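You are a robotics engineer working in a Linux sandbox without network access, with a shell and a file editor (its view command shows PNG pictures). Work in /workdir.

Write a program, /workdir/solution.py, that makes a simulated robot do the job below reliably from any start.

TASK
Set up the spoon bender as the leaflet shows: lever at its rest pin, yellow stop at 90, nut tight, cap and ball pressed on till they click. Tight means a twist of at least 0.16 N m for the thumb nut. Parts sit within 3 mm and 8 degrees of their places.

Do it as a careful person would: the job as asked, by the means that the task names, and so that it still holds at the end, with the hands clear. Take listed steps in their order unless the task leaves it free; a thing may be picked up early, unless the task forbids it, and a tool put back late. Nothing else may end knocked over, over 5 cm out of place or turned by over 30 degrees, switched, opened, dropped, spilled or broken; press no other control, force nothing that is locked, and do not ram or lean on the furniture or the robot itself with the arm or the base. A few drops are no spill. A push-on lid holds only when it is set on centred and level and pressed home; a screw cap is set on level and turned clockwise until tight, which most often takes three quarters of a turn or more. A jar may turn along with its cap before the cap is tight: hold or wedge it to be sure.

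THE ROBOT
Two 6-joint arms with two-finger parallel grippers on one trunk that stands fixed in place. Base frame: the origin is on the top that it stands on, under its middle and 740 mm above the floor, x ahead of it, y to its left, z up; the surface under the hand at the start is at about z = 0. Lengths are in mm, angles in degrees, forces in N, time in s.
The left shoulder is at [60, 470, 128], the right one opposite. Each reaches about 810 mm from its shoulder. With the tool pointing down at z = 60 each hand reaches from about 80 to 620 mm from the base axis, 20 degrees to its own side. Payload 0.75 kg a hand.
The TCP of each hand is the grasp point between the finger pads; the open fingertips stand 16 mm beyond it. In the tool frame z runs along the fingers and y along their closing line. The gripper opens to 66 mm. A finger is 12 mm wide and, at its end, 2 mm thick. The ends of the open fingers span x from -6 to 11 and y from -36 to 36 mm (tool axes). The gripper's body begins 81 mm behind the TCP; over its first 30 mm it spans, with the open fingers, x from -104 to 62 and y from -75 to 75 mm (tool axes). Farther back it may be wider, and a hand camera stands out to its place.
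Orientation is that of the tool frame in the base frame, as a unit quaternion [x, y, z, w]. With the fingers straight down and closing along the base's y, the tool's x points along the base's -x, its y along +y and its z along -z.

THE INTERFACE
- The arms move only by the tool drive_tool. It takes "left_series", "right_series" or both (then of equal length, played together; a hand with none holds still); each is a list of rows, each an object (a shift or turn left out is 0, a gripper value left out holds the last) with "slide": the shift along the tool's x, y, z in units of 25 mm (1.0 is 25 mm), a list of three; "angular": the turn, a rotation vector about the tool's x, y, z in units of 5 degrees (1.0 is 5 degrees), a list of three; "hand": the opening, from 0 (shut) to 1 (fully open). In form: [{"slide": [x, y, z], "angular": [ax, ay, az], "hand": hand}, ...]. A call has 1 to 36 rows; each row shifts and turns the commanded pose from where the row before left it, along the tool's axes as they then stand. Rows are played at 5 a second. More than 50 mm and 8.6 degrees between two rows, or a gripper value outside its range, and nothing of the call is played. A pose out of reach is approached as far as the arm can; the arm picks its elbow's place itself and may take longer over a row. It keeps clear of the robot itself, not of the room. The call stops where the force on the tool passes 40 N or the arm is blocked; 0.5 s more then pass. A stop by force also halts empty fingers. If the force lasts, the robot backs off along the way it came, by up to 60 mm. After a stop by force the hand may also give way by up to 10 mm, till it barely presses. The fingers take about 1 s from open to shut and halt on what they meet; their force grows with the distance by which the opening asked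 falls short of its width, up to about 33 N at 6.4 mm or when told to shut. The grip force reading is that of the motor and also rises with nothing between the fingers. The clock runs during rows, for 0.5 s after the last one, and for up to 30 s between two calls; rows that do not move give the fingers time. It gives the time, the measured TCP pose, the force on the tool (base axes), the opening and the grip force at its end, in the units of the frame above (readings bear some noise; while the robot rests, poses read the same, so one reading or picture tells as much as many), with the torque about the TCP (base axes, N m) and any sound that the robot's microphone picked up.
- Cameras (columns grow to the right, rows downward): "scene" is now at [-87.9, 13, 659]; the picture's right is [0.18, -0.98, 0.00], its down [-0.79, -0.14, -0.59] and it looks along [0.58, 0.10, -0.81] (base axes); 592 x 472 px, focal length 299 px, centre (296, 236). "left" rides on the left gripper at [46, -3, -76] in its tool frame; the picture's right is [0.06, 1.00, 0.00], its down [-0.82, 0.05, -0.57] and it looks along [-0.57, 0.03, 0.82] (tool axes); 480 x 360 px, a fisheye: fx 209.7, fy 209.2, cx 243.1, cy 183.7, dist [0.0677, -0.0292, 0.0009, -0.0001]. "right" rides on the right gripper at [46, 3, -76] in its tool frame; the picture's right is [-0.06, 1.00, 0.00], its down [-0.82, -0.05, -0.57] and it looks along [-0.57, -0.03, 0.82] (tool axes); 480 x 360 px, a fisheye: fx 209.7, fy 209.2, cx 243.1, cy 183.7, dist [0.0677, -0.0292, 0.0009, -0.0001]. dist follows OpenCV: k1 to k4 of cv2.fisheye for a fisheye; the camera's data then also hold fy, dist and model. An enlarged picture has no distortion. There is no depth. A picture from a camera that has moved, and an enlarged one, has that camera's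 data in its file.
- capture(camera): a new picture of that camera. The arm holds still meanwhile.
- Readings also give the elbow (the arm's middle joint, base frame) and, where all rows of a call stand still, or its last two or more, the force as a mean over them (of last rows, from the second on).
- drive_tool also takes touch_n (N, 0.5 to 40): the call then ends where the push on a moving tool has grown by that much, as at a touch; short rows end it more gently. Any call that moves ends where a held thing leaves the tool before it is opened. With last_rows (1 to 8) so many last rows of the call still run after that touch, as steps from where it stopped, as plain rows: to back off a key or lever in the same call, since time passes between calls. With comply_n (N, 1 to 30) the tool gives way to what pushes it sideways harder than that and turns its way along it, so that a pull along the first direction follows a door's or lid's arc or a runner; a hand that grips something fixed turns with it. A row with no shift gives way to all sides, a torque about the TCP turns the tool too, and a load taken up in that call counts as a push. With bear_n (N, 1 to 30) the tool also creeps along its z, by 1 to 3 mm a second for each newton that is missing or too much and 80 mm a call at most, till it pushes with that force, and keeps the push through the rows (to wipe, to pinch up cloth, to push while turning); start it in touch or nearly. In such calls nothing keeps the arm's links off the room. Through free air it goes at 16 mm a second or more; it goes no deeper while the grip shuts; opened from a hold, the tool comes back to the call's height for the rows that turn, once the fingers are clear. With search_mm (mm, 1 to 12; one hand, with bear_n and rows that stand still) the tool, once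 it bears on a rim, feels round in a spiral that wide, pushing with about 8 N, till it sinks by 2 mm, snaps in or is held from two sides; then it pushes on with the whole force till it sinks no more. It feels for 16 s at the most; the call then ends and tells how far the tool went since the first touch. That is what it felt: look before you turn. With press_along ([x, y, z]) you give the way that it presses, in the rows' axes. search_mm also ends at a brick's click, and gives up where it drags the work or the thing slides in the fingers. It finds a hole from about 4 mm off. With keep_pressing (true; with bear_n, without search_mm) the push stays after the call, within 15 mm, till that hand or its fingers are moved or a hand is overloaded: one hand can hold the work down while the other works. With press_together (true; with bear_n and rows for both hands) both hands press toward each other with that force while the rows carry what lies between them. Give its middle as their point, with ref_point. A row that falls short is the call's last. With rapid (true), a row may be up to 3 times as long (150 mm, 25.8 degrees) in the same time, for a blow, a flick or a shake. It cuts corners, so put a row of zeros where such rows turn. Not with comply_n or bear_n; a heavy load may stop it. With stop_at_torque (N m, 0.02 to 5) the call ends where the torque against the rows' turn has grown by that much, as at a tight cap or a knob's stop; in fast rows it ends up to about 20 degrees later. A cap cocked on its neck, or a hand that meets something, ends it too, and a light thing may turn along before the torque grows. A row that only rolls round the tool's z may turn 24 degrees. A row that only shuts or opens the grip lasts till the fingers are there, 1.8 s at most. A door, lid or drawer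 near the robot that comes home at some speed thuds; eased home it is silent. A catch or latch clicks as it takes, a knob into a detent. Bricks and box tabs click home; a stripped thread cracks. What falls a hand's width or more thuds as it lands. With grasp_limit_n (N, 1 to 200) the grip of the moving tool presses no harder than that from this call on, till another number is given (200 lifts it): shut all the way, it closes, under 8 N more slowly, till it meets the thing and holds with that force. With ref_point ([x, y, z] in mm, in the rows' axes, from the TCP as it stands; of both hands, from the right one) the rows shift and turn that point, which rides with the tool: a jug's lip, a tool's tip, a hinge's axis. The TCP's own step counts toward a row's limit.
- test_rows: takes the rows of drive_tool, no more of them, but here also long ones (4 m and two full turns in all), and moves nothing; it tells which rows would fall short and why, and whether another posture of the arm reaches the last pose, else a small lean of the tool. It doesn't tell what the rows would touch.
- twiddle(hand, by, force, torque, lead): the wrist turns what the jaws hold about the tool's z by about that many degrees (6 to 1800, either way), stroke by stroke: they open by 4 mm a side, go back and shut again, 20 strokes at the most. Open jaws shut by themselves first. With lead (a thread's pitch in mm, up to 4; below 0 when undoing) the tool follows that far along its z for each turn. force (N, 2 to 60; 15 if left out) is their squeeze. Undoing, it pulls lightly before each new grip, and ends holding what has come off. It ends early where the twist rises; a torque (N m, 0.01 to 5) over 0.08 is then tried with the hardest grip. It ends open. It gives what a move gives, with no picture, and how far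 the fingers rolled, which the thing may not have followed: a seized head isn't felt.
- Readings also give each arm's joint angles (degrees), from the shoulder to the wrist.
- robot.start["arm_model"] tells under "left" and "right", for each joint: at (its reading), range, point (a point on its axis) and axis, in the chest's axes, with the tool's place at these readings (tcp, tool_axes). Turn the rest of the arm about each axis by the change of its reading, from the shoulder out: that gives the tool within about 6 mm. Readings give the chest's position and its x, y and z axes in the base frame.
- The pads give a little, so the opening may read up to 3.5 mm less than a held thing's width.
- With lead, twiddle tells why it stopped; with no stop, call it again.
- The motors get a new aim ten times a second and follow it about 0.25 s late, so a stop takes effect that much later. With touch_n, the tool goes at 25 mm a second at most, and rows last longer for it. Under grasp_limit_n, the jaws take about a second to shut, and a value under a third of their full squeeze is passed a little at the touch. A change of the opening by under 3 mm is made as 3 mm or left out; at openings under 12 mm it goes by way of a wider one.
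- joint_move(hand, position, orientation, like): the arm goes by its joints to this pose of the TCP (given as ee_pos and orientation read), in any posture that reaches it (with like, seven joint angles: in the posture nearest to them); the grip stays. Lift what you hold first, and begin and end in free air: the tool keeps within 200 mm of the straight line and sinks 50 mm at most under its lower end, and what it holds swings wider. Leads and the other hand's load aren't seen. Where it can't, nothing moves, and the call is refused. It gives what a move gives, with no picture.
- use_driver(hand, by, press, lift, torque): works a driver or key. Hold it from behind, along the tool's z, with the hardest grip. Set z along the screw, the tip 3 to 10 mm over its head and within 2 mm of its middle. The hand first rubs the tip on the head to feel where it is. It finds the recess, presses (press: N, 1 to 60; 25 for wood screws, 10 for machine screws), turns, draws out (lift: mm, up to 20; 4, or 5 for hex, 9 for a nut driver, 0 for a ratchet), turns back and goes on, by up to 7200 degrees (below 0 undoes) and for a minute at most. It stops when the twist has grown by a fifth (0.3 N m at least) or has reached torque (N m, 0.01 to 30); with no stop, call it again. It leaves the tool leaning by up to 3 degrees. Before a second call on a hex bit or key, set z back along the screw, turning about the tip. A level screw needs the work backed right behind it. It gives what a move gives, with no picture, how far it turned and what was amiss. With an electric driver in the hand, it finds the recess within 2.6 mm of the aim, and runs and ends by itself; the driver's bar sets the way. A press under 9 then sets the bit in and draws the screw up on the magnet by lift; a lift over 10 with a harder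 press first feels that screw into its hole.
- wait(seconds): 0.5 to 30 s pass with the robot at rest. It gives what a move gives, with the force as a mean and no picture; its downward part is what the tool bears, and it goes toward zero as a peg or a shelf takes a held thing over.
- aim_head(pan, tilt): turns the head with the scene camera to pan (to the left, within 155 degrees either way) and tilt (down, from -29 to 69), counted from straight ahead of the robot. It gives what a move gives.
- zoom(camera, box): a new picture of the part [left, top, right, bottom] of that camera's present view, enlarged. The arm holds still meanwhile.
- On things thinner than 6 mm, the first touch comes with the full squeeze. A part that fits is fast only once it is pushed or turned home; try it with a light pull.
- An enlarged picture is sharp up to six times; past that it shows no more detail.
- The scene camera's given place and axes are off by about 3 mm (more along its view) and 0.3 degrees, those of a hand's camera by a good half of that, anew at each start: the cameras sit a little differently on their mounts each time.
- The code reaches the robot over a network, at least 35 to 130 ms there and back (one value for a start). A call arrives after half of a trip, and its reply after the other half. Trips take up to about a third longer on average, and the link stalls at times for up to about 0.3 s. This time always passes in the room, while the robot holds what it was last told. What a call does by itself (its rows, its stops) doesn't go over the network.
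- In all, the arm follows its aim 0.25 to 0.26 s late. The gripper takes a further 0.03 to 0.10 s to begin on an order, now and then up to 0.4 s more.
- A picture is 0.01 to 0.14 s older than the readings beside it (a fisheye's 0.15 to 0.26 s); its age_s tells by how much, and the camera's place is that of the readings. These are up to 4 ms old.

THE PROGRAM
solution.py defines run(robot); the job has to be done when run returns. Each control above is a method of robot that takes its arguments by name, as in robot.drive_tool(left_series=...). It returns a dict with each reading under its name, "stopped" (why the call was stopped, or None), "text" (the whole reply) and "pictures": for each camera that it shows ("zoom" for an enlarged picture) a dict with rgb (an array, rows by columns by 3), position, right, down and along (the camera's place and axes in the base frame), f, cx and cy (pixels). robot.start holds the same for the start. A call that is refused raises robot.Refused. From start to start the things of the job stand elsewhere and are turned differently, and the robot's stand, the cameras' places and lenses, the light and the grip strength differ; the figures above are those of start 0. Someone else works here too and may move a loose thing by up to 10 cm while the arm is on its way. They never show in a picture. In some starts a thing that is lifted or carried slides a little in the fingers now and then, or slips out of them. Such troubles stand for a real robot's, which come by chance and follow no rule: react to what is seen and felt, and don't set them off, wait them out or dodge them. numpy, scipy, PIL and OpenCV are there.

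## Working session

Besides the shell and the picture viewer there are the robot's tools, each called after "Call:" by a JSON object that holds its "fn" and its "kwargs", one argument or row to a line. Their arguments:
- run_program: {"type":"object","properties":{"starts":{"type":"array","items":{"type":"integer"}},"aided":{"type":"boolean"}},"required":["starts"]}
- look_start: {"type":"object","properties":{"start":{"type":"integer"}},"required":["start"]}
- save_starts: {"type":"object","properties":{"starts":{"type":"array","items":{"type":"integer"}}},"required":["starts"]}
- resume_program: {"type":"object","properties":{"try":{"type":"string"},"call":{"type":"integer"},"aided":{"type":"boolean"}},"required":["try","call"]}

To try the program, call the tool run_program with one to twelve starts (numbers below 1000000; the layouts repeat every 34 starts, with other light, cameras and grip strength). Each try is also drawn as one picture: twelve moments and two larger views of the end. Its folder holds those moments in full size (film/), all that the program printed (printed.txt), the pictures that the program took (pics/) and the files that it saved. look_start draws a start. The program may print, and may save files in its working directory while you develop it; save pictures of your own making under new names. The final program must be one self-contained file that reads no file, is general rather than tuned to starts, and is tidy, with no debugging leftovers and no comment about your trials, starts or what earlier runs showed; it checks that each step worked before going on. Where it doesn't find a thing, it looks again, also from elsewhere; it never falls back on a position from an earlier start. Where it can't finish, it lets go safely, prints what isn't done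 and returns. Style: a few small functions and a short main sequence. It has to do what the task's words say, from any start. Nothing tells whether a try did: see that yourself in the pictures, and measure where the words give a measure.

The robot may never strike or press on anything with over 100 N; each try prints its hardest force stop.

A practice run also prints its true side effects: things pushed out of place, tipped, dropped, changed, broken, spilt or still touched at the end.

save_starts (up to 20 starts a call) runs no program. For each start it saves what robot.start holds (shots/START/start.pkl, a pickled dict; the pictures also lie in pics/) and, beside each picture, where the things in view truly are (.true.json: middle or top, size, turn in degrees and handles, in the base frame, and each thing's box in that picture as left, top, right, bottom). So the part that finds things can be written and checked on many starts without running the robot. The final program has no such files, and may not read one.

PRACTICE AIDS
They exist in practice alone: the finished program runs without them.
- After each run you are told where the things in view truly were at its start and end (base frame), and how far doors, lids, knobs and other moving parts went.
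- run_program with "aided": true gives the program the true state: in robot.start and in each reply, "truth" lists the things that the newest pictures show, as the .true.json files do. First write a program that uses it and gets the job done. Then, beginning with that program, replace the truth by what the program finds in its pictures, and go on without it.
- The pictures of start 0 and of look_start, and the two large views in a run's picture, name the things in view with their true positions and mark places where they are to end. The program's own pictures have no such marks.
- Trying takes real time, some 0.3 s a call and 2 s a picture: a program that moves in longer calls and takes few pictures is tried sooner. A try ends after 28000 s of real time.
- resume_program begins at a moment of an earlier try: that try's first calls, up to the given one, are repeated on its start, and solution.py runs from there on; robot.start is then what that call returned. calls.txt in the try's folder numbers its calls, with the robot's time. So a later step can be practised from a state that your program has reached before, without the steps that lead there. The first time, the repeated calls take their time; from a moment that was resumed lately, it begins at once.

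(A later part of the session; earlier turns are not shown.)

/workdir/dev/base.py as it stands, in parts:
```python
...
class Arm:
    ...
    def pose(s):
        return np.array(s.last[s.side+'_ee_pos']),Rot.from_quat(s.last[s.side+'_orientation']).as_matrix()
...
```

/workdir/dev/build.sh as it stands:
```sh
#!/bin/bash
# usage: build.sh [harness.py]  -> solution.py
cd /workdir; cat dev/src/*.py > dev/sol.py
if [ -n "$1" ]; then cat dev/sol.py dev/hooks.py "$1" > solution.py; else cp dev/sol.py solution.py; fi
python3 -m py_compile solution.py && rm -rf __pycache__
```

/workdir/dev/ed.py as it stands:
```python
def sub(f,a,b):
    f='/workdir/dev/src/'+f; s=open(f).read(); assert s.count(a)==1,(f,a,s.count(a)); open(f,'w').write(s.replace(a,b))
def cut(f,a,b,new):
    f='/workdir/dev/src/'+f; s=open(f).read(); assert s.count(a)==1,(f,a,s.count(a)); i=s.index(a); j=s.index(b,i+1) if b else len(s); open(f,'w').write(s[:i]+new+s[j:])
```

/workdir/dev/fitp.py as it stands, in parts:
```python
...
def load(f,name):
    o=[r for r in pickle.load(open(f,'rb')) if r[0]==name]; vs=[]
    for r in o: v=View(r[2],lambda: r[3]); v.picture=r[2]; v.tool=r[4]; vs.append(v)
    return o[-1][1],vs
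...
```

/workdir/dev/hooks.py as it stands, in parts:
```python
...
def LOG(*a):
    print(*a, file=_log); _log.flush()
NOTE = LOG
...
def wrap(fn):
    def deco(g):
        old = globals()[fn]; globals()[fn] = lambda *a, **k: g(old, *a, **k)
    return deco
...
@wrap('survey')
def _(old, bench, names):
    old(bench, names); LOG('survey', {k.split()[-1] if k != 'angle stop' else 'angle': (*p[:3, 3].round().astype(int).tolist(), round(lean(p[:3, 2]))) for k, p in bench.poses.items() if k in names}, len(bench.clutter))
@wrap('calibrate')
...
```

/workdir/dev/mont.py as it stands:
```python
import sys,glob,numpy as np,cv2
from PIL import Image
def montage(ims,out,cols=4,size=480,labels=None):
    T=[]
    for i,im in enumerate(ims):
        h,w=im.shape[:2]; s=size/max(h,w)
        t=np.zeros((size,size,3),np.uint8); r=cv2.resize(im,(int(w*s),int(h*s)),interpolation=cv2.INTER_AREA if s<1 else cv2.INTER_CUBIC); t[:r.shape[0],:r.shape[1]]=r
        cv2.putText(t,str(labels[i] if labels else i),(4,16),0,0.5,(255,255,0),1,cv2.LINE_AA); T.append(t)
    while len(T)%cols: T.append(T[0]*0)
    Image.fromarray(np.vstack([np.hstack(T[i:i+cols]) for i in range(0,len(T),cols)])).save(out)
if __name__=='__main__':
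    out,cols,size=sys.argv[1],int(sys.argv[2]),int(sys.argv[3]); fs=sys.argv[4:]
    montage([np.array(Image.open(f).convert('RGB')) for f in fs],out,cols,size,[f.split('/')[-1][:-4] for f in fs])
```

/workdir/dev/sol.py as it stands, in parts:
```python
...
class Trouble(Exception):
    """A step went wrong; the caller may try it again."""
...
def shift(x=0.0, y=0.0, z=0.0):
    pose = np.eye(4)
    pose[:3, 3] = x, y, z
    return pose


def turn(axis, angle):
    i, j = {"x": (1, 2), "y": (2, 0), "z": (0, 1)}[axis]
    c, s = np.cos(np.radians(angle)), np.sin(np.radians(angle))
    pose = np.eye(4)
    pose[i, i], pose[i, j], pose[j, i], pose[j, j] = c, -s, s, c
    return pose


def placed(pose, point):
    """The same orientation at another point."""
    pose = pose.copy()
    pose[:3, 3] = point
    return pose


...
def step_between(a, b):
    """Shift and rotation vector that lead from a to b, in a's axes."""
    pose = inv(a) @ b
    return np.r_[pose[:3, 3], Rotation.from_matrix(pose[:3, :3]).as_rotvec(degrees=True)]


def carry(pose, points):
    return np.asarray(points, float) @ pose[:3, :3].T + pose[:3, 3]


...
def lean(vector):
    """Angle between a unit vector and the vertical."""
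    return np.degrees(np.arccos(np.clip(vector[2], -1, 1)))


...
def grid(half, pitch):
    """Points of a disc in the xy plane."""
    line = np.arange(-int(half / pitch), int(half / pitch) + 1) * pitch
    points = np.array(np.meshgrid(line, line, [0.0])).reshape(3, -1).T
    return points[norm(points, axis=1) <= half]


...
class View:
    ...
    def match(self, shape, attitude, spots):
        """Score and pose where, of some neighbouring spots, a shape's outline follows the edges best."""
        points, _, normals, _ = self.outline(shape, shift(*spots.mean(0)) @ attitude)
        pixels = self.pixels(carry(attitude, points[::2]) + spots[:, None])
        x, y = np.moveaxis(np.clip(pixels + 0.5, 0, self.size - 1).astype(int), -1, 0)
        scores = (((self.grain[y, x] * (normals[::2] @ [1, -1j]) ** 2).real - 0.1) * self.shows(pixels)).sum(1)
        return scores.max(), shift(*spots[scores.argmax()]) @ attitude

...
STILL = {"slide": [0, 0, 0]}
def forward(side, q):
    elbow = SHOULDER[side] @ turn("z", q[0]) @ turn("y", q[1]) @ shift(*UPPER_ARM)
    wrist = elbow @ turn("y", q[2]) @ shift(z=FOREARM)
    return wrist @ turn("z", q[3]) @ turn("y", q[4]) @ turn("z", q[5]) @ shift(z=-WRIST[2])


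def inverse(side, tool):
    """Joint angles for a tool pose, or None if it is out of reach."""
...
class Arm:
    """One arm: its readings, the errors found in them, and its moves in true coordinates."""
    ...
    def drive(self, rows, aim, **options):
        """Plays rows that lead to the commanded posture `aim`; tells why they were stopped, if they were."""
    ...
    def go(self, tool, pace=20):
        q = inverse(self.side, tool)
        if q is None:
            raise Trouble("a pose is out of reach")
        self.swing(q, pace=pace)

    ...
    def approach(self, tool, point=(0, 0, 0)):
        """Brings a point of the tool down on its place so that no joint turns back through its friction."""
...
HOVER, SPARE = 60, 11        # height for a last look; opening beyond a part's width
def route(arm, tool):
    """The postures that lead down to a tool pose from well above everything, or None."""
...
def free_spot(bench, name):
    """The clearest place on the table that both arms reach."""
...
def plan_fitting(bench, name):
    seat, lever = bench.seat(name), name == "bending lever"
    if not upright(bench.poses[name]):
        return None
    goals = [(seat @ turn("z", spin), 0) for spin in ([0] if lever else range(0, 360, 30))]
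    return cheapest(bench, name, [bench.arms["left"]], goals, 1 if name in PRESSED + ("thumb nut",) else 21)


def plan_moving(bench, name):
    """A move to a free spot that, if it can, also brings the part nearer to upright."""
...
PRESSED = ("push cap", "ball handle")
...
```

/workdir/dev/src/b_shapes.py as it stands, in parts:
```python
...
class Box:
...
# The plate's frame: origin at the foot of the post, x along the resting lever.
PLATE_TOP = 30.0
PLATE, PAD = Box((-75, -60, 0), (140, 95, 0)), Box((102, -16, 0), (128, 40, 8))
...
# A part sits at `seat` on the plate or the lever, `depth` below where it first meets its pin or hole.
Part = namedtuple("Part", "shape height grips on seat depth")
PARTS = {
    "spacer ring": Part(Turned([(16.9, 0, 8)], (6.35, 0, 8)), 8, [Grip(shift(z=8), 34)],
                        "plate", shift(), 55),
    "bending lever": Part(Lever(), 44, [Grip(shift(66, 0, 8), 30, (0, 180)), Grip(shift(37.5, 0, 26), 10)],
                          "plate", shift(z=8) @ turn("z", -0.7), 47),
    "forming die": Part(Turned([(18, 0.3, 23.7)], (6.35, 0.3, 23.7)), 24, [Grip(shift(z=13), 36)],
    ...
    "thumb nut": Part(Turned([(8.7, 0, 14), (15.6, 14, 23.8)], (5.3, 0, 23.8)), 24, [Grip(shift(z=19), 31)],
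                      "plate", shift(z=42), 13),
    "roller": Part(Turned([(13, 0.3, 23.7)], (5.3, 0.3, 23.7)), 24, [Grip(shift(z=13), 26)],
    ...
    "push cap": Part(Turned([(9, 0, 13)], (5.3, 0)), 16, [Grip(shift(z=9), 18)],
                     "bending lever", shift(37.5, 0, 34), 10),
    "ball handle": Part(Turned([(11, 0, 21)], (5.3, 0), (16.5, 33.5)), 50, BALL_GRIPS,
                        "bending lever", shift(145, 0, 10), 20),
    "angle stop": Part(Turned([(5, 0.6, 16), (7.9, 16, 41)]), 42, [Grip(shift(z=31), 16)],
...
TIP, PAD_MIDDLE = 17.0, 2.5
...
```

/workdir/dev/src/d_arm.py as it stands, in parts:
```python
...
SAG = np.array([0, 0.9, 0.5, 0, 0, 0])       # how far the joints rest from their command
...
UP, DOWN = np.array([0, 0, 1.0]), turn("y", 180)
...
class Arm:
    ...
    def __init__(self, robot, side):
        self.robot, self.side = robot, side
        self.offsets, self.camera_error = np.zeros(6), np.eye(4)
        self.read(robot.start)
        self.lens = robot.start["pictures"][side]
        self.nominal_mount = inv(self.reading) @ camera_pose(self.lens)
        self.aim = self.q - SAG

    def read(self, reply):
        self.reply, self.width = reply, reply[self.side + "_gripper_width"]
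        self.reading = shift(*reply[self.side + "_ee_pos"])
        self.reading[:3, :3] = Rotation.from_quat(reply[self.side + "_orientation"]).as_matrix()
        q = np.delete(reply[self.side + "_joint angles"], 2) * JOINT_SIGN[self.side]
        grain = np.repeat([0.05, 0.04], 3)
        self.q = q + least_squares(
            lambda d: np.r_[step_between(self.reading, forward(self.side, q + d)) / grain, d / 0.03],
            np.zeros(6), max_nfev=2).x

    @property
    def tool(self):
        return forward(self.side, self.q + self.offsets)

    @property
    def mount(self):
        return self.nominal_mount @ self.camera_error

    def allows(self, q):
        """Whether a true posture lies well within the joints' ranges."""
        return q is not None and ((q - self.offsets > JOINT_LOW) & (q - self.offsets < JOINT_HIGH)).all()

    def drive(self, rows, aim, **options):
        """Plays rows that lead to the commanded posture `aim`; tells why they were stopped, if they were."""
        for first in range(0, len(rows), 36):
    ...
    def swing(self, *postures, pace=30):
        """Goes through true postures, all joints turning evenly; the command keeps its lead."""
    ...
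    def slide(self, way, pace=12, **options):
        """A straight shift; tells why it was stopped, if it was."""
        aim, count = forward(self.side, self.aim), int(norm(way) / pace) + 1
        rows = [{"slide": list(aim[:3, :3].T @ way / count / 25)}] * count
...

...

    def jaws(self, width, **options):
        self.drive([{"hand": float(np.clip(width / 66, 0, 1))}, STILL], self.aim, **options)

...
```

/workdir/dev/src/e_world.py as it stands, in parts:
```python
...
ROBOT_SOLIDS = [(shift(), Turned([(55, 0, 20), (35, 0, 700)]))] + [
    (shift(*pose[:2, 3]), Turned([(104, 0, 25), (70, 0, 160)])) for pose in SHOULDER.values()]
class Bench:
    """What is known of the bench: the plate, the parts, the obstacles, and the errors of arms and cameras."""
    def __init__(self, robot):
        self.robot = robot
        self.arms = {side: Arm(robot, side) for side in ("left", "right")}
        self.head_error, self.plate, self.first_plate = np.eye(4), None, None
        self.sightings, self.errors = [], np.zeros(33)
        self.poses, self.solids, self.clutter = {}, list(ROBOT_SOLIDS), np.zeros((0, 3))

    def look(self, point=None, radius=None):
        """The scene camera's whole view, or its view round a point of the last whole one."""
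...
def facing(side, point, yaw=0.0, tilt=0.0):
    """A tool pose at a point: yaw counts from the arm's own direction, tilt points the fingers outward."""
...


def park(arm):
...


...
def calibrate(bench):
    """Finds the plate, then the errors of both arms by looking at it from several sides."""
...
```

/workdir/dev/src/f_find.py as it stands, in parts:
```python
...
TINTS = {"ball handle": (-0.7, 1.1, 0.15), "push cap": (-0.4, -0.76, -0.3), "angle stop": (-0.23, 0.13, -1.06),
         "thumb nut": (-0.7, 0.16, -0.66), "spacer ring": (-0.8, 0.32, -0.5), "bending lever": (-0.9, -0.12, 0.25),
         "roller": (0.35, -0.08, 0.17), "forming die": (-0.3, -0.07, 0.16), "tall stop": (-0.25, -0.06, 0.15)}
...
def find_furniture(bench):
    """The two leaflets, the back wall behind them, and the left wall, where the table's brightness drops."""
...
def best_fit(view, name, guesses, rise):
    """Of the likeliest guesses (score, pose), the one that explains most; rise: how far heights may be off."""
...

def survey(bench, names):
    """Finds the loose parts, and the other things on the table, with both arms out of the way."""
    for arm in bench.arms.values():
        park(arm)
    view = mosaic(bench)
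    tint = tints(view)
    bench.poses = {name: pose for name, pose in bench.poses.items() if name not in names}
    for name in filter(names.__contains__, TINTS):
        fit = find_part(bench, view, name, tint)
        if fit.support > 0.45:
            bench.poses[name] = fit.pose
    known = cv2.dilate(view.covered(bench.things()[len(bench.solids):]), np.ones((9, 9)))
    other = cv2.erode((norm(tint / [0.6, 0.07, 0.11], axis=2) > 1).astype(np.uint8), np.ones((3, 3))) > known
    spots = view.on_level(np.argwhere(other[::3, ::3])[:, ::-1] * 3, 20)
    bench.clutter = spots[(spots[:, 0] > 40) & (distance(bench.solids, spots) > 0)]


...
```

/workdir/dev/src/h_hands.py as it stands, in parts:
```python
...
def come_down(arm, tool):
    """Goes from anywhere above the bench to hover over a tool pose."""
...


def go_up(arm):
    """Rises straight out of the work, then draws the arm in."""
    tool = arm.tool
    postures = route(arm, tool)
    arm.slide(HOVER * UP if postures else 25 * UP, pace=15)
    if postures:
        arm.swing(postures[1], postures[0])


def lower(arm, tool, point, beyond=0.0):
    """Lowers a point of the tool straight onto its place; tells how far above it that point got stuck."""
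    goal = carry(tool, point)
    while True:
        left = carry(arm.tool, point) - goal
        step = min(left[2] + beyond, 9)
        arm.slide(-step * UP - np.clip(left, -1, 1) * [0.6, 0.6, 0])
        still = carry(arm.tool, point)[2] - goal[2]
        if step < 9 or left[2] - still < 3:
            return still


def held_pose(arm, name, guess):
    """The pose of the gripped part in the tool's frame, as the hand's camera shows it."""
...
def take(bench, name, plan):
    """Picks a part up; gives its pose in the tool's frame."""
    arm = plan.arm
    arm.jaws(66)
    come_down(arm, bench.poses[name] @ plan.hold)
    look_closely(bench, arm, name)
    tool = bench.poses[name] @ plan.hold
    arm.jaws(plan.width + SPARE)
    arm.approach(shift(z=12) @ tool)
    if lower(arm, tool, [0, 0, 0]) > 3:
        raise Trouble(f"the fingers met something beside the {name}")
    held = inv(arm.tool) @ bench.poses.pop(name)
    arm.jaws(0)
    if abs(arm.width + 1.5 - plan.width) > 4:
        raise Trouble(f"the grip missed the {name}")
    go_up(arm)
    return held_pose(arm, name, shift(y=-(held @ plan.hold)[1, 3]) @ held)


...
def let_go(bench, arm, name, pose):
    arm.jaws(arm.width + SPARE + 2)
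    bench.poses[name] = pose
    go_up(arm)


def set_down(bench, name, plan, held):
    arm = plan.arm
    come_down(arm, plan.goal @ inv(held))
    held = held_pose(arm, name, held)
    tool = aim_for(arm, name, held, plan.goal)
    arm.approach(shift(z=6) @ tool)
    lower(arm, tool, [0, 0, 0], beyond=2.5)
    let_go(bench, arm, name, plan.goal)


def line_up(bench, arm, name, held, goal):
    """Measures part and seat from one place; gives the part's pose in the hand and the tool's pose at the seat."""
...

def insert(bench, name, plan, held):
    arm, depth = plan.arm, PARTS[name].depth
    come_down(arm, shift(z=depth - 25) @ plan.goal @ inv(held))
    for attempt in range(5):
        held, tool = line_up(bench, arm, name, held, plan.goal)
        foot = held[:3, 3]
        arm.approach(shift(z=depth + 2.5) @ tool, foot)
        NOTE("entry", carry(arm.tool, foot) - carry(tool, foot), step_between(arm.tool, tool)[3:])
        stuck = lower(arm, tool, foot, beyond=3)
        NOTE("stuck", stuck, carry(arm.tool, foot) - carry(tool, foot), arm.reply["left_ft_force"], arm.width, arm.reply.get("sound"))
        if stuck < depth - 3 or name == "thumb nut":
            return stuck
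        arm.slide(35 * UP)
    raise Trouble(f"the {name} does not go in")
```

View /workdir/view/m.png

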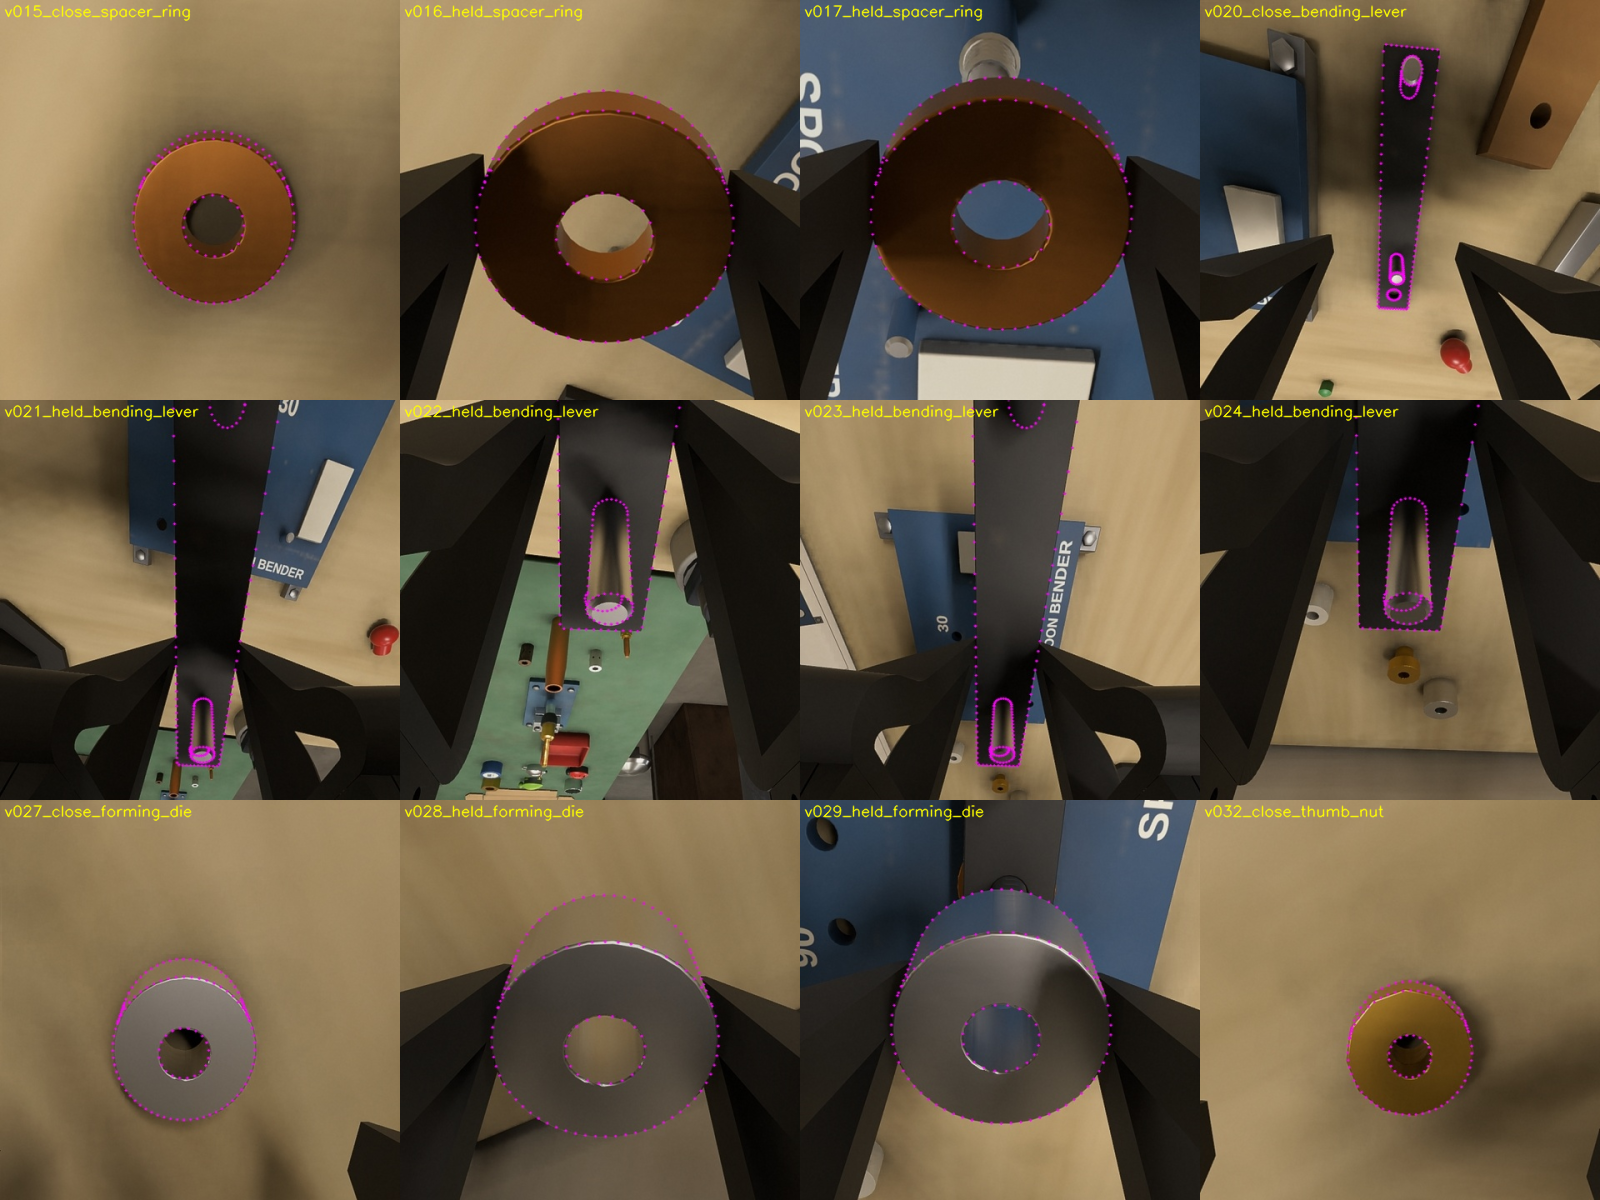

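```bash
cd /workdir; python3 - <<'E'
import sys; sys.path.insert(0,'dev')
from ed import *
sub('b_shapes.py','turn("z", -0.7)','turn("z", -0.4)')
sub('e_world.py','''        self.poses, self.solids, self.clutter = {}, list(ROBOT_SOLIDS), np.zeros((0, 3))
''','''        self.poses, self.solids, self.clutter = {}, list(ROBOT_SOLIDS), np.zeros((0, 3))
        self.loose = list(PARTS)
''')
sub('f_find.py','def survey(bench, names):','def survey(bench):')
sub('f_find.py','if name not in names}','if name not in bench.loose}')
sub('f_find.py','filter(names.__contains__, TINTS)','filter(bench.loose.__contains__, TINTS)')
sub('h_hands.py','''    if lower(arm, tool, [0, 0, 0]) > 3:
        raise Trouble(f"the fingers met something beside the {name}")
    held = inv(arm.tool) @ bench.poses.pop(name)
    arm.jaws(0)
    if abs(arm.width + 1.5 - plan.width) > 4:
        raise Trouble(f"the grip missed the {name}")
''','''    stuck = lower(arm, tool, [0, 0, 0])
    held = inv(arm.tool) @ bench.poses.pop(name)
    if stuck > 3:
        raise Trouble(f"the fingers met something beside the {name}")
    arm.jaws(0)
    if abs(arm.width + 1 - plan.width) > 4:
        arm.jaws(plan.width + SPARE)
        raise Trouble(f"the grip missed the {name}")
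''')
sub('d_arm.py','''    def jaws(self, width, **options):
''','''    @property
    def holding(self):
        return self.shut and self.width > 4

    def jaws(self, width, **options):
        self.shut = width == 0
''')
sub('d_arm.py','self.aim = self.q - SAG\n\n    def read','self.aim, self.shut = self.q - SAG, False\n\n    def read')
open('dev/src/i_job.py','w').write('''# ---------------------------------------------------------------- the job

def tighten(bench, arm):
    for k in range(3):
        r = arm.robot.twiddle(hand=arm.side, by=1800, force=20, torque=0.25, lead=1.5)
        arm.read(r)
        NOTE(r["text"], {k: v for k, v in r.items() if k not in ("text", "pictures", "truth") and "left" not in k and "right" not in k}, arm.tool[:3, 3] - bench.plate[:3, 3])
        if r["stopped"]:
            break
    arm.aim = arm.q - SAG


def press_home(bench, arm, name):
    for k in range(7):
        stop = arm.slide(-4 * UP)
        NOTE("press", arm.tool[:3, 3] - bench.seat(name)[:3, 3], arm.reply["left_ft_force"], arm.width, stop, arm.reply["text"].split("head pan")[-1][20:])
        if stop:
            return
    arm.slide(22 * UP)


def check_seat(bench, arm, name):
    """Looks at a part from above its seat, notes where it is, and tells whether it sits."""
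    part, seat = PARTS[name], bench.poses.pop(name)
    middle, radius = ([70, 0, 10], 110) if name == "bending lever" else ([0, 0, part.height / 2], part.height / 2 + 35)
    view = arm.look(carry(seat, middle), radius)
    guesses = [view.match(part.shape, placed(seat, 0), grid(3, 0.5) + seat[:3, 3] + rise * UP)
               for rise in range(0, part.depth + 2, 2)]
    fit = best_fit(view, name, guesses, 2)
    if fit.support < 0.4:
        raise Trouble(f"the {name} is not seen on its seat")
    bench.poses[name] = fit.pose
    NOTE("seat", step_between(seat, fit.pose))
    return norm(fit.pose[:3, 3] - seat[:3, 3]) < 3


def fit_part(bench, name, plan):
    arm = plan.arm
    insert(bench, name, plan, take(bench, name, plan))
    if name == "thumb nut":
        tighten(bench, arm)
    if name in PRESSED:
        press_home(bench, arm, name)
    let_go(bench, arm, name, bench.seat(name))
    return check_seat(bench, arm, name)


def back_off(bench):
    """Leaves both hands empty and parked; what one still holds is set down on a free spot."""
    for arm in bench.arms.values():
        if arm.tool[2, 3] < 150:
            arm.slide((165 - arm.tool[2, 3]) * UP, pace=15)
        if arm.holding:
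            tool = facing(arm.side, free_spot(bench, None) + (TIP + 2) * UP)
            come_down(arm, shift(z=20) @ tool)
            lower(arm, tool, [0, 0, 0])
            arm.jaws(arm.width + SPARE)
            arm.slide(110 * UP, pace=15)
        park(arm)


def mount(bench, name):
    """Brings a part onto its seat, by way of a free spot if it lies badly; tries again after any trouble."""
    troubles = 0
    for _ in range(14):
        try:
            if name not in bench.poses:
                survey(bench)
            if name not in bench.poses:
                raise Trouble(f"the {name} is not found")
            plan = plan_fitting(bench, name)
            if plan is None:
                plan = plan_moving(bench, name)
                set_down(bench, name, plan, take(bench, name, plan))
                park(plan.arm)
            elif fit_part(bench, name, plan):
                bench.loose.remove(name)
                return
        except Trouble as trouble:
            print(trouble)
            bench.poses.pop(name, None)
            back_off(bench)
            troubles += 1
            if troubles > 5:
                break
    raise Trouble(f"the {name} could not be fitted")


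def run(robot):
    bench = Bench(robot)
    calibrate(bench)
    find_furniture(bench)
    for name in PARTS:
        mount(bench, name)
    back_off(bench)
''')
sub('h_hands.py','''    bench.poses[name] = pose
    go_up(arm)
''','''    bench.poses[name] = pose
    arm.slide(HOVER * UP, pace=15)
''')
sub('h_hands.py','''    let_go(bench, arm, name, plan.goal)
''','''    let_go(bench, arm, name, plan.goal)
    draw_in(arm)
''')
cut('h_hands.py','def go_up','def lower','''def draw_in(arm):
    """Goes from hovering over the work to high above the bench."""
    postures = route(arm, shift(z=-HOVER) @ arm.tool)
    if postures:
        arm.swing(postures[1], postures[0])


''')
sub('h_hands.py','''    go_up(arm)
    return held_pose(arm, name, shift(y=-(held @ plan.hold)[1, 3]) @ held)
''','''    arm.slide(HOVER * UP, pace=15)
    held = held_pose(arm, name, shift(y=-(held @ plan.hold)[1, 3]) @ held)
    draw_in(arm)
    return held
''')
sub('i_job.py','''    return check_seat(bench, arm, name)
''','''    sits = check_seat(bench, arm, name)
    draw_in(arm)
    return sits
''')
E
python3 - <<'E'
s=open('/workdir/dev/hooks.py').read()
s=s.replace("def _(old, bench, names):\n    old(bench, names);","def _(old, bench):\n    old(bench); names = bench.loose;")
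s+='''print_ = print
def print(*a, **k):
    print_(*a, **k) if k else LOG('PRINT', *a)
@wrap('mount')
def _(old, b, name):
    LOG('==', name, 't', b.arms['left'].reply['time_s']); old(b, name)
@wrap('take')
def _(old, b, name, plan):
    LOG(' take', plan.arm.side, 'w', plan.width, 'slant %.0f' % lean(-plan.hold[:3, 2]), 'tilt %.0f' % lean(-(b.poses[name] @ plan.hold)[:3, 2]), 'to', plan.goal[:3, 3], round(lean(plan.goal[:3, 2]))); return old(b, name, plan)
'''
open('/workdir/dev/hooks.py','w').write(s)
E
echo > dev/none.py; dev/build.sh dev/none.py
```

```text
(no output)
```

Call:
{"fn": "run_program", "kwargs": {
  "starts": [10],
  "aided": true
}}

```text
start 10: the program crashed; ended at 262 s after 159 calls; force stops 0; side effects: none; picture: runs/016_start10/film.png
truly, at the start (base frame, mm): spacer ring middle [169.0, 178.0, 4.0], turned -3.0 degrees; bending lever middle [362.0, -25.0, 22.0], turned 8.0 degrees; forming die middle [279.0, 489.0, 12.0], turned 52.0 degrees; roller middle [398.0, 344.0, 12.0], turned 20.0 degrees; tall stop middle [532.0, -75.0, 29.0], turned 111.0 degrees; angle stop middle [486.0, -48.0, 21.0], turned 109.0 degrees; thumb nut middle [320.0, 426.0, 12.0], turned 67.0 degrees; push cap middle [110.0, 27.0, 8.0], turned -8.0 degrees; ball handle middle [223.0, -124.0, 15.0], turned 160.0 degrees; leaflet middle [624.0, -490.0, 133.0], turned -90.0 degrees; long tube middle [380.0, -290.0, 10.0], turned 0.0 degrees; clamp bar middle [370.0, -690.0, 6.0], turned -90.0 degrees; long tube middle [400.0, -230.0, 10.0], turned 0.0 degrees; locating stop middle [442.0, -757.0, 29.0], turned -90.0 degrees; locating stop middle [498.0, -757.0, 29.0], turned -90.0 degrees; short tube middle [360.0, -170.0, 10.0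], turned 0.0 degrees
truly, at the end (base frame, mm): spacer ring middle [325.0, 180.0, 34.0], turned -32.0 degrees; bending lever middle [327.0, 106.0, 76.0], turned -89.0 degrees; forming die middle [279.0, 489.0, 12.0], turned 52.0 degrees; roller middle [398.0, 344.0, 12.0], turned 20.0 degrees; tall stop middle [532.0, -75.0, 29.0], turned 111.0 degrees; angle stop middle [486.0, -48.0, 21.0], turned 109.0 degrees; thumb nut middle [320.0, 426.0, 12.0], turned 67.0 degrees; push cap middle [110.0, 27.0, 8.0], turned -8.0 degrees; ball handle middle [223.0, -124.0, 15.0], turned 160.0 degrees; long tube middle [380.0, -290.0, 10.0], turned 0.0 degrees; long tube middle [400.0, -230.0, 10.0], turned 0.0 degrees; leaflet middle [624.0, -490.0, 133.0], turned -90.0 degrees; clamp bar middle [370.0, -690.0, 6.0], turned -90.0 degrees; short tube middle [360.0, -170.0, 10.0], turned 0.0 degrees; short tube middle [480.0, -170.0, 10.0], turned 0.0 degrees; locating stop middle [442.0, -757.0, 29.0], turned -90.0 degrees
Traceback (most recent call last):
  File "solution.py", line 1125, in run
    mount(bench, name)
    ~~~~~^^^^^^^^^^^^^
  File "solution.py", line 1155, in <lambda>
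    old = globals()[fn]; globals()[fn] = lambda *a, **k: g(old, *a, **k)
                                                         ~^^^^^^^^^^^^^^
  File "solution.py", line 1186, in _
    LOG('==', name, 't', b.arms['left'].reply['time_s']); old(b, name)
                                                          ~~~^^^^^^^^^
  File "solution.py", line 1117, in mount
    raise Trouble(f"the {name} could not be fitted")
<run_path>.Trouble: the bending lever could not be fitted
```

```bash
cd /workdir; cut -c1-230 runs/016_start10/log.txt | grep -v '^survey'; python3 dev/mont.py view/m.png 4 400 $(ls runs/016_start10/v*.jpg | tail -4)
```

```text
cal [ 0.46 -0.23 -0.18 -2.03 -2.47 -0.06 -0.08 -0.87  2.83  0.08  0.05 -0.05] [-0.23  0.17  0.73 -0.43 -3.26 -5.45  1.24  1.96  2.59  0.24 -0.01 -0.06] [ 3.62 -2.28  4.8   0.   -0.16 -0.53  0.33  4.7   0.74] [332.95 177.66] -89.35
== spacer ring t 29.5
 take left w 34 slant 0 tilt 0 to [332.95 177.66  30.  ] 0
  close v15 sup 0.83
  moved [ 1.56  1.34 -0.84] [-0.    0.03 -0.  ]
  held v16 sup 0.75 [ 0.44  0.5  17.76] [ 1.22 -1.23  1.09 -0.5  -0.3   0.  ] w 32.9
  held v17 sup 0.75 [ 0.55  0.51 17.47] [-0.05  0.1   0.29  0.94  1.47  0.  ] w 32.9
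entry [-0.1   0.39 57.58] [ 0.64  0.62 -0.21]
stuck 1.0189476414804695 [ 1.31 -0.56  1.02] [0.8, -0.2, 19.0] 32.9 None
  close v20 sup 0.78
seat [-0.16  1.51 -0.15 -0.04 -0.02  0.  ]
== bending lever t 124.0
 take left w 30 slant 5 tilt 5 to [332.95 177.66  38.  ] 0
  close v21 sup 0.91
  moved [-0.51 -1.04  0.44] [-0.03  0.05  0.14]
  held v22 sup 0.84 [-66.11   0.02  11.97] [-0.68 -0.86 -0.78 -0.7  -0.58  0.07] w 29.8
  held v24 sup 0.86 [-66.44   0.35  14.08] [-0.15 -0.36 -2.13 -0.47  1.3   0.19] w 29.8
entry [ 0.05  0.26 49.83] [-0.94 -1.14 -0.13]
stuck 16.014498237881675 [ 1.5   0.92 16.01] [-3.4, 5.5, 18.1] 29.8 None
  close v28 sup 0.36
PRINT the bending lever is not seen on its seat
PRINT the bending lever is not found
PRINT the bending lever is not found
 take left w 10 slant 0 tilt 0 to [332.95 177.66  38.  ] 0
  close v35 sup 0.42
PRINT the bending lever is not where it was seen
 take left w 10 slant 0 tilt 0 to [332.95 177.66  38.  ] 0
  close v38 sup 0.36
PRINT the bending lever is not where it was seen
PRINT the bending lever is not found
```

View /workdir/view/m.png

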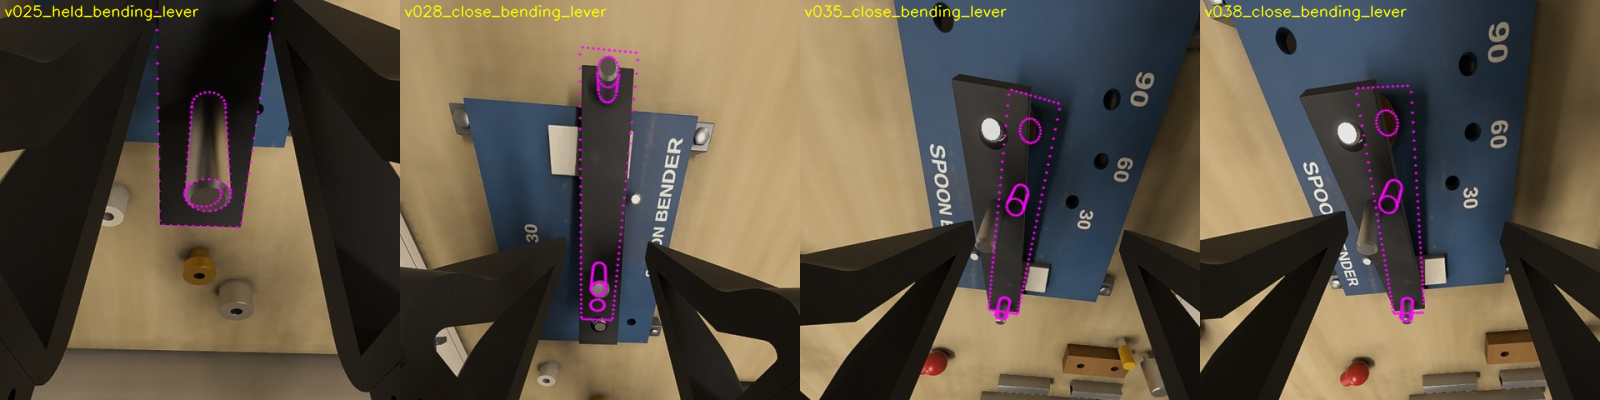

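```bash
cd /workdir; python3 - <<'E'
import sys; sys.path.insert(0,'dev')
from ed import *
cut('h_hands.py','def insert',None,'''def feel_in(arm):
    """Lets a part that stands on a rim find its way in."""
    arm.drive([STILL] * 2, None, bear_n=9, search_mm=3, press_along=list(-arm.reading[2, :3]))
    NOTE("search", arm.reply["text"].split("time_s")[0], arm.reply["text"].split("head pan")[-1][20:])


def sweep(arm, sink):
    """Moves to and fro across a star while sinking a little."""
    corners = [4.5 * turn("z", 150 * k)[:3, 0] * (0 < k < 12) - sink * k / 12 * UP for k in range(13)]
    aim = forward(arm.side, arm.aim)
    rows = [{"slide": list((b - a) @ aim[:3, :3] / 75)} for a, b in zip(corners, corners[1:]) for _ in range(3)]
    arm.drive(rows, inverse(arm.side, shift(z=-sink) @ aim))


def pass_shoulder(arm, held, seat):
    """Works the lever over the post's shoulder, where it would rather pivot in the fingers than stop the hand."""
    for _ in range(4):
        lower(arm, shift(z=SHOULDER_HEIGHT + 0.5) @ seat @ inv(held), held[:3, 3])
        sweep(arm, 6)
        before, held = held, held_pose(arm, "bending lever", held)
        pose = inv(seat) @ arm.tool @ held
        NOTE("shoulder", pose[:3, 3], step_between(np.eye(4), pose)[3:])
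        if pose[2, 3] < SHOULDER_HEIGHT - 2:
            return held
        arm.go(shift(z=SHOULDER_HEIGHT + 4) @ seat @ inv(held))
    raise Trouble("the lever does not pass the post's shoulder")


def insert(bench, name, plan, held):
    """Lowers the held part over its pin or into its hole, as far as it goes without force."""
    arm, depth = plan.arm, PARTS[name].depth
    come_down(arm, shift(z=depth - 25) @ plan.goal @ inv(held))
    for _ in range(4):
        held, tool = line_up(bench, arm, name, held, plan.goal)
        if name == "bending lever":
            tool = tool @ held @ turn("y", -2) @ inv(held)
        foot = held[:3, 3]
        arm.approach(shift(z=depth + 2.5) @ tool, foot)
        NOTE("entry", carry(arm.tool, foot) - carry(tool, foot), step_between(arm.tool, tool)[3:])
        if name == "bending lever":
            seat = tool @ held
            held = pass_shoulder(arm, held, seat)
            tool, foot = seat @ inv(held), held[:3, 3]
        for _ in range(3):
            stuck = lower(arm, tool, foot, beyond=3)
            NOTE("stuck", stuck, carry(arm.tool, foot) - carry(tool, foot), arm.reply["left_ft_force"], arm.width, arm.reply["text"].split("head pan")[-1][20:])
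            if stuck < PARTS[name].loose:
                return
            feel_in(arm)
        arm.slide((depth - stuck + 35) * UP)
    raise Trouble(f"the {name} does not go in")


''')
sub('b_shapes.py','"shape height grips on seat depth")','"shape height grips on seat depth loose", defaults=[3])')
sub('b_shapes.py','shift(z=42), 13)','shift(z=42), 13, 11.5)')
sub('b_shapes.py','shift(37.5, 0, 34), 10)','shift(37.5, 0, 34), 10, 8)')
sub('b_shapes.py','shift(145, 0, 10), 20)','shift(145, 0, 10), 20, 17)')
sub('b_shapes.py','PLATE_TOP = 30.0','PLATE_TOP, SHOULDER_HEIGHT = 30.0, 34.5')
E
cat >> dev/hooks.py <<'E'
class Counting:
    def __init__(self, robot): self._r, self.n, self.start, self.Refused = robot, 0, robot.start, robot.Refused
    def __getattr__(self, k):
        f = getattr(self._r, k)
        def g(**a):
            self.n += 1; return f(**a)
        return g
def SAVE(b, tag):
    arms = {s: {k: v for k, v in vars(a).items() if k not in ('robot', 'reply')} for s, a in b.arms.items()}
    own = {k: v for k, v in vars(b).items() if k in ('head_error', 'plate', 'first_plate', 'errors', 'poses', 'clutter', 'loose')}
    own['solids'] = [(p, s.low, s.high) for p, s in b.solids[3:]]
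    pickle.dump((own, arms), open('state_%d.pkl' % b.robot.n, 'wb')); LOG('state', b.robot.n, tag)
def LOAD(robot, f):
    own, arms = pickle.load(open(f, 'rb')); b = Bench.__new__(Bench); vars(b).update(own); b.robot = robot; b.arms = {}
    b.solids = list(ROBOT_SOLIDS) + [(p, Box(lo, hi)) for p, lo, hi in own['solids']]
    for s, d in arms.items():
        a = b.arms[s] = Arm.__new__(Arm); vars(a).update(d); a.robot = robot; a.reply = robot.start
    return b
@wrap('mount')
def _(old, b, name):
    SAVE(b, name); old(b, name)
@wrap('run')
def _(old, robot):
    try: old(Counting(robot))
    except Exception: LOG(traceback.format_exc()[-900:]); print_('FAILED')
E
dev/build.sh dev/none.py
```

```text
(no output)
```

Call:
{"fn": "run_program", "kwargs": {
  "starts": [10,1],
  "aided": true
}}

```text
start 10: the program ran to its end; ended at 216 s after 128 calls; force stops 0; side effects: none; picture: runs/017_start10/film.png
truly, at the start (base frame, mm): spacer ring middle [169.0, 178.0, 4.0], turned -3.0 degrees; bending lever middle [362.0, -25.0, 22.0], turned 8.0 degrees; forming die middle [279.0, 489.0, 12.0], turned 52.0 degrees; roller middle [398.0, 344.0, 12.0], turned 20.0 degrees; tall stop middle [532.0, -75.0, 29.0], turned 111.0 degrees; angle stop middle [486.0, -48.0, 21.0], turned 109.0 degrees; thumb nut middle [320.0, 426.0, 12.0], turned 67.0 degrees; push cap middle [110.0, 27.0, 8.0], turned -8.0 degrees; ball handle middle [223.0, -124.0, 15.0], turned 160.0 degrees; leaflet middle [624.0, -490.0, 133.0], turned -90.0 degrees; long tube middle [380.0, -290.0, 10.0], turned 0.0 degrees; clamp bar middle [370.0, -690.0, 6.0], turned -90.0 degrees; long tube middle [400.0, -230.0, 10.0], turned 0.0 degrees; locating stop middle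 [442.0, -757.0, 29.0], turned -90.0 degrees; locating stop middle [498.0, -757.0, 29.0], turned -90.0 degrees; short tube middle [360.0, -170.0, 10.0], turned 0.0 degrees
truly, at the end (base frame, mm): spacer ring middle [325.0, 180.0, 34.0], turned -45.0 degrees; bending lever middle [337.0, 121.0, 45.0], turned -45.0 degrees; forming die middle [279.0, 489.0, 12.0], turned 52.0 degrees; roller middle [398.0, 344.0, 12.0], turned 20.0 degrees; tall stop middle [532.0, -75.0, 29.0], turned 111.0 degrees; angle stop middle [486.0, -48.0, 21.0], turned 109.0 degrees; thumb nut middle [320.0, 426.0, 12.0], turned 67.0 degrees; push cap middle [110.0, 27.0, 8.0], turned -8.0 degrees; ball handle middle [223.0, -124.0, 15.0], turned 160.0 degrees; long tube middle [380.0, -290.0, 10.0], turned 0.0 degrees; long tube middle [400.0, -230.0, 10.0], turned 0.0 degrees; clamp bar middle [370.0, -690.0, 6.0], turned -90.0 degrees; leaflet middle [624.0, -490.0, 133.0], turned -90.0 degrees; short tube middle [360.0, -170.0, 10.0], turned 0.0 degrees; short tube middle [480.0, -170.0, 10.0], turned 0.0 degrees; locating stop middle [442.0, -757.0, 29.0], turned -90.0 degrees
FAILED

start 1: the program ran to its end; ended at 1604 s after 711 calls; force stops 1, the hardest at 43 N; side effects: none; picture: runs/017_start1/film.png
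truly, at the start (base frame, mm): spacer ring middle [182.0, 179.0, 4.0], turned 57.0 degrees; bending lever middle [344.0, 2.0, 22.0], turned 5.0 degrees; forming die middle [389.0, 391.0, 12.0], turned -175.0 degrees; roller middle [239.0, 410.0, 12.0], turned 82.0 degrees; tall stop middle [577.0, -72.0, 33.0], turned -97.0 degrees; angle stop middle [338.0, -98.0, 21.0], turned 88.0 degrees; thumb nut middle [245.0, 494.0, 12.0], turned 178.0 degrees; push cap middle [145.0, -58.0, 8.0], turned 172.0 degrees; ball handle middle [179.0, 81.0, 15.0], turned 116.0 degrees; leaflet middle [624.0, -490.0, 133.0], turned -90.0 degrees; long tube middle [380.0, -290.0, 10.0], turned 0.0 degrees; clamp bar middle [370.0, -690.0, 6.0], turned -90.0 degrees; long tube middle [400.0, -230.0, 10.0], turned 0.0 degrees; locating stop middle [442.0, -757.0, 29.0], turned -90.0 degrees; locating stop middle [498.0, -757.0, 29.0], turned -90.0 degrees; short tube middle [360.0, -170.0, 10.0], turned 0.0 degrees
truly, at the end (base frame, mm): spacer ring middle [325.0, 180.0, 34.0], turned -177.0 degrees; bending lever middle [368.0, 122.0, 57.0], turned -54.0 degrees; forming die middle [325.0, 180.0, 61.0], turned 87.0 degrees; roller middle [239.0, 410.0, 12.0], turned 82.0 degrees; tall stop middle [577.0, -72.0, 33.0], turned -97.0 degrees; angle stop middle [338.0, -98.0, 21.0], turned 88.0 degrees; thumb nut middle [325.0, 180.0, 94.0], turned 89.0 degrees; push cap middle [145.0, -58.0, 8.0], turned 172.0 degrees; ball handle middle [179.0, 81.0, 15.0], turned 116.0 degrees; long tube middle [380.0, -290.0, 10.0], turned 0.0 degrees; long tube middle [400.0, -230.0, 10.0], turned 0.0 degrees; leaflet middle [624.0, -490.0, 133.0], turned -90.0 degrees; clamp bar middle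 [370.0, -690.0, 6.0], turned -90.0 degrees; short tube middle [360.0, -170.0, 10.0], turned 0.0 degrees; short tube middle [480.0, -170.0, 10.0], turned 0.0 degrees; locating stop middle [442.0, -757.0, 29.0], turned -90.0 degrees
FAILED
```

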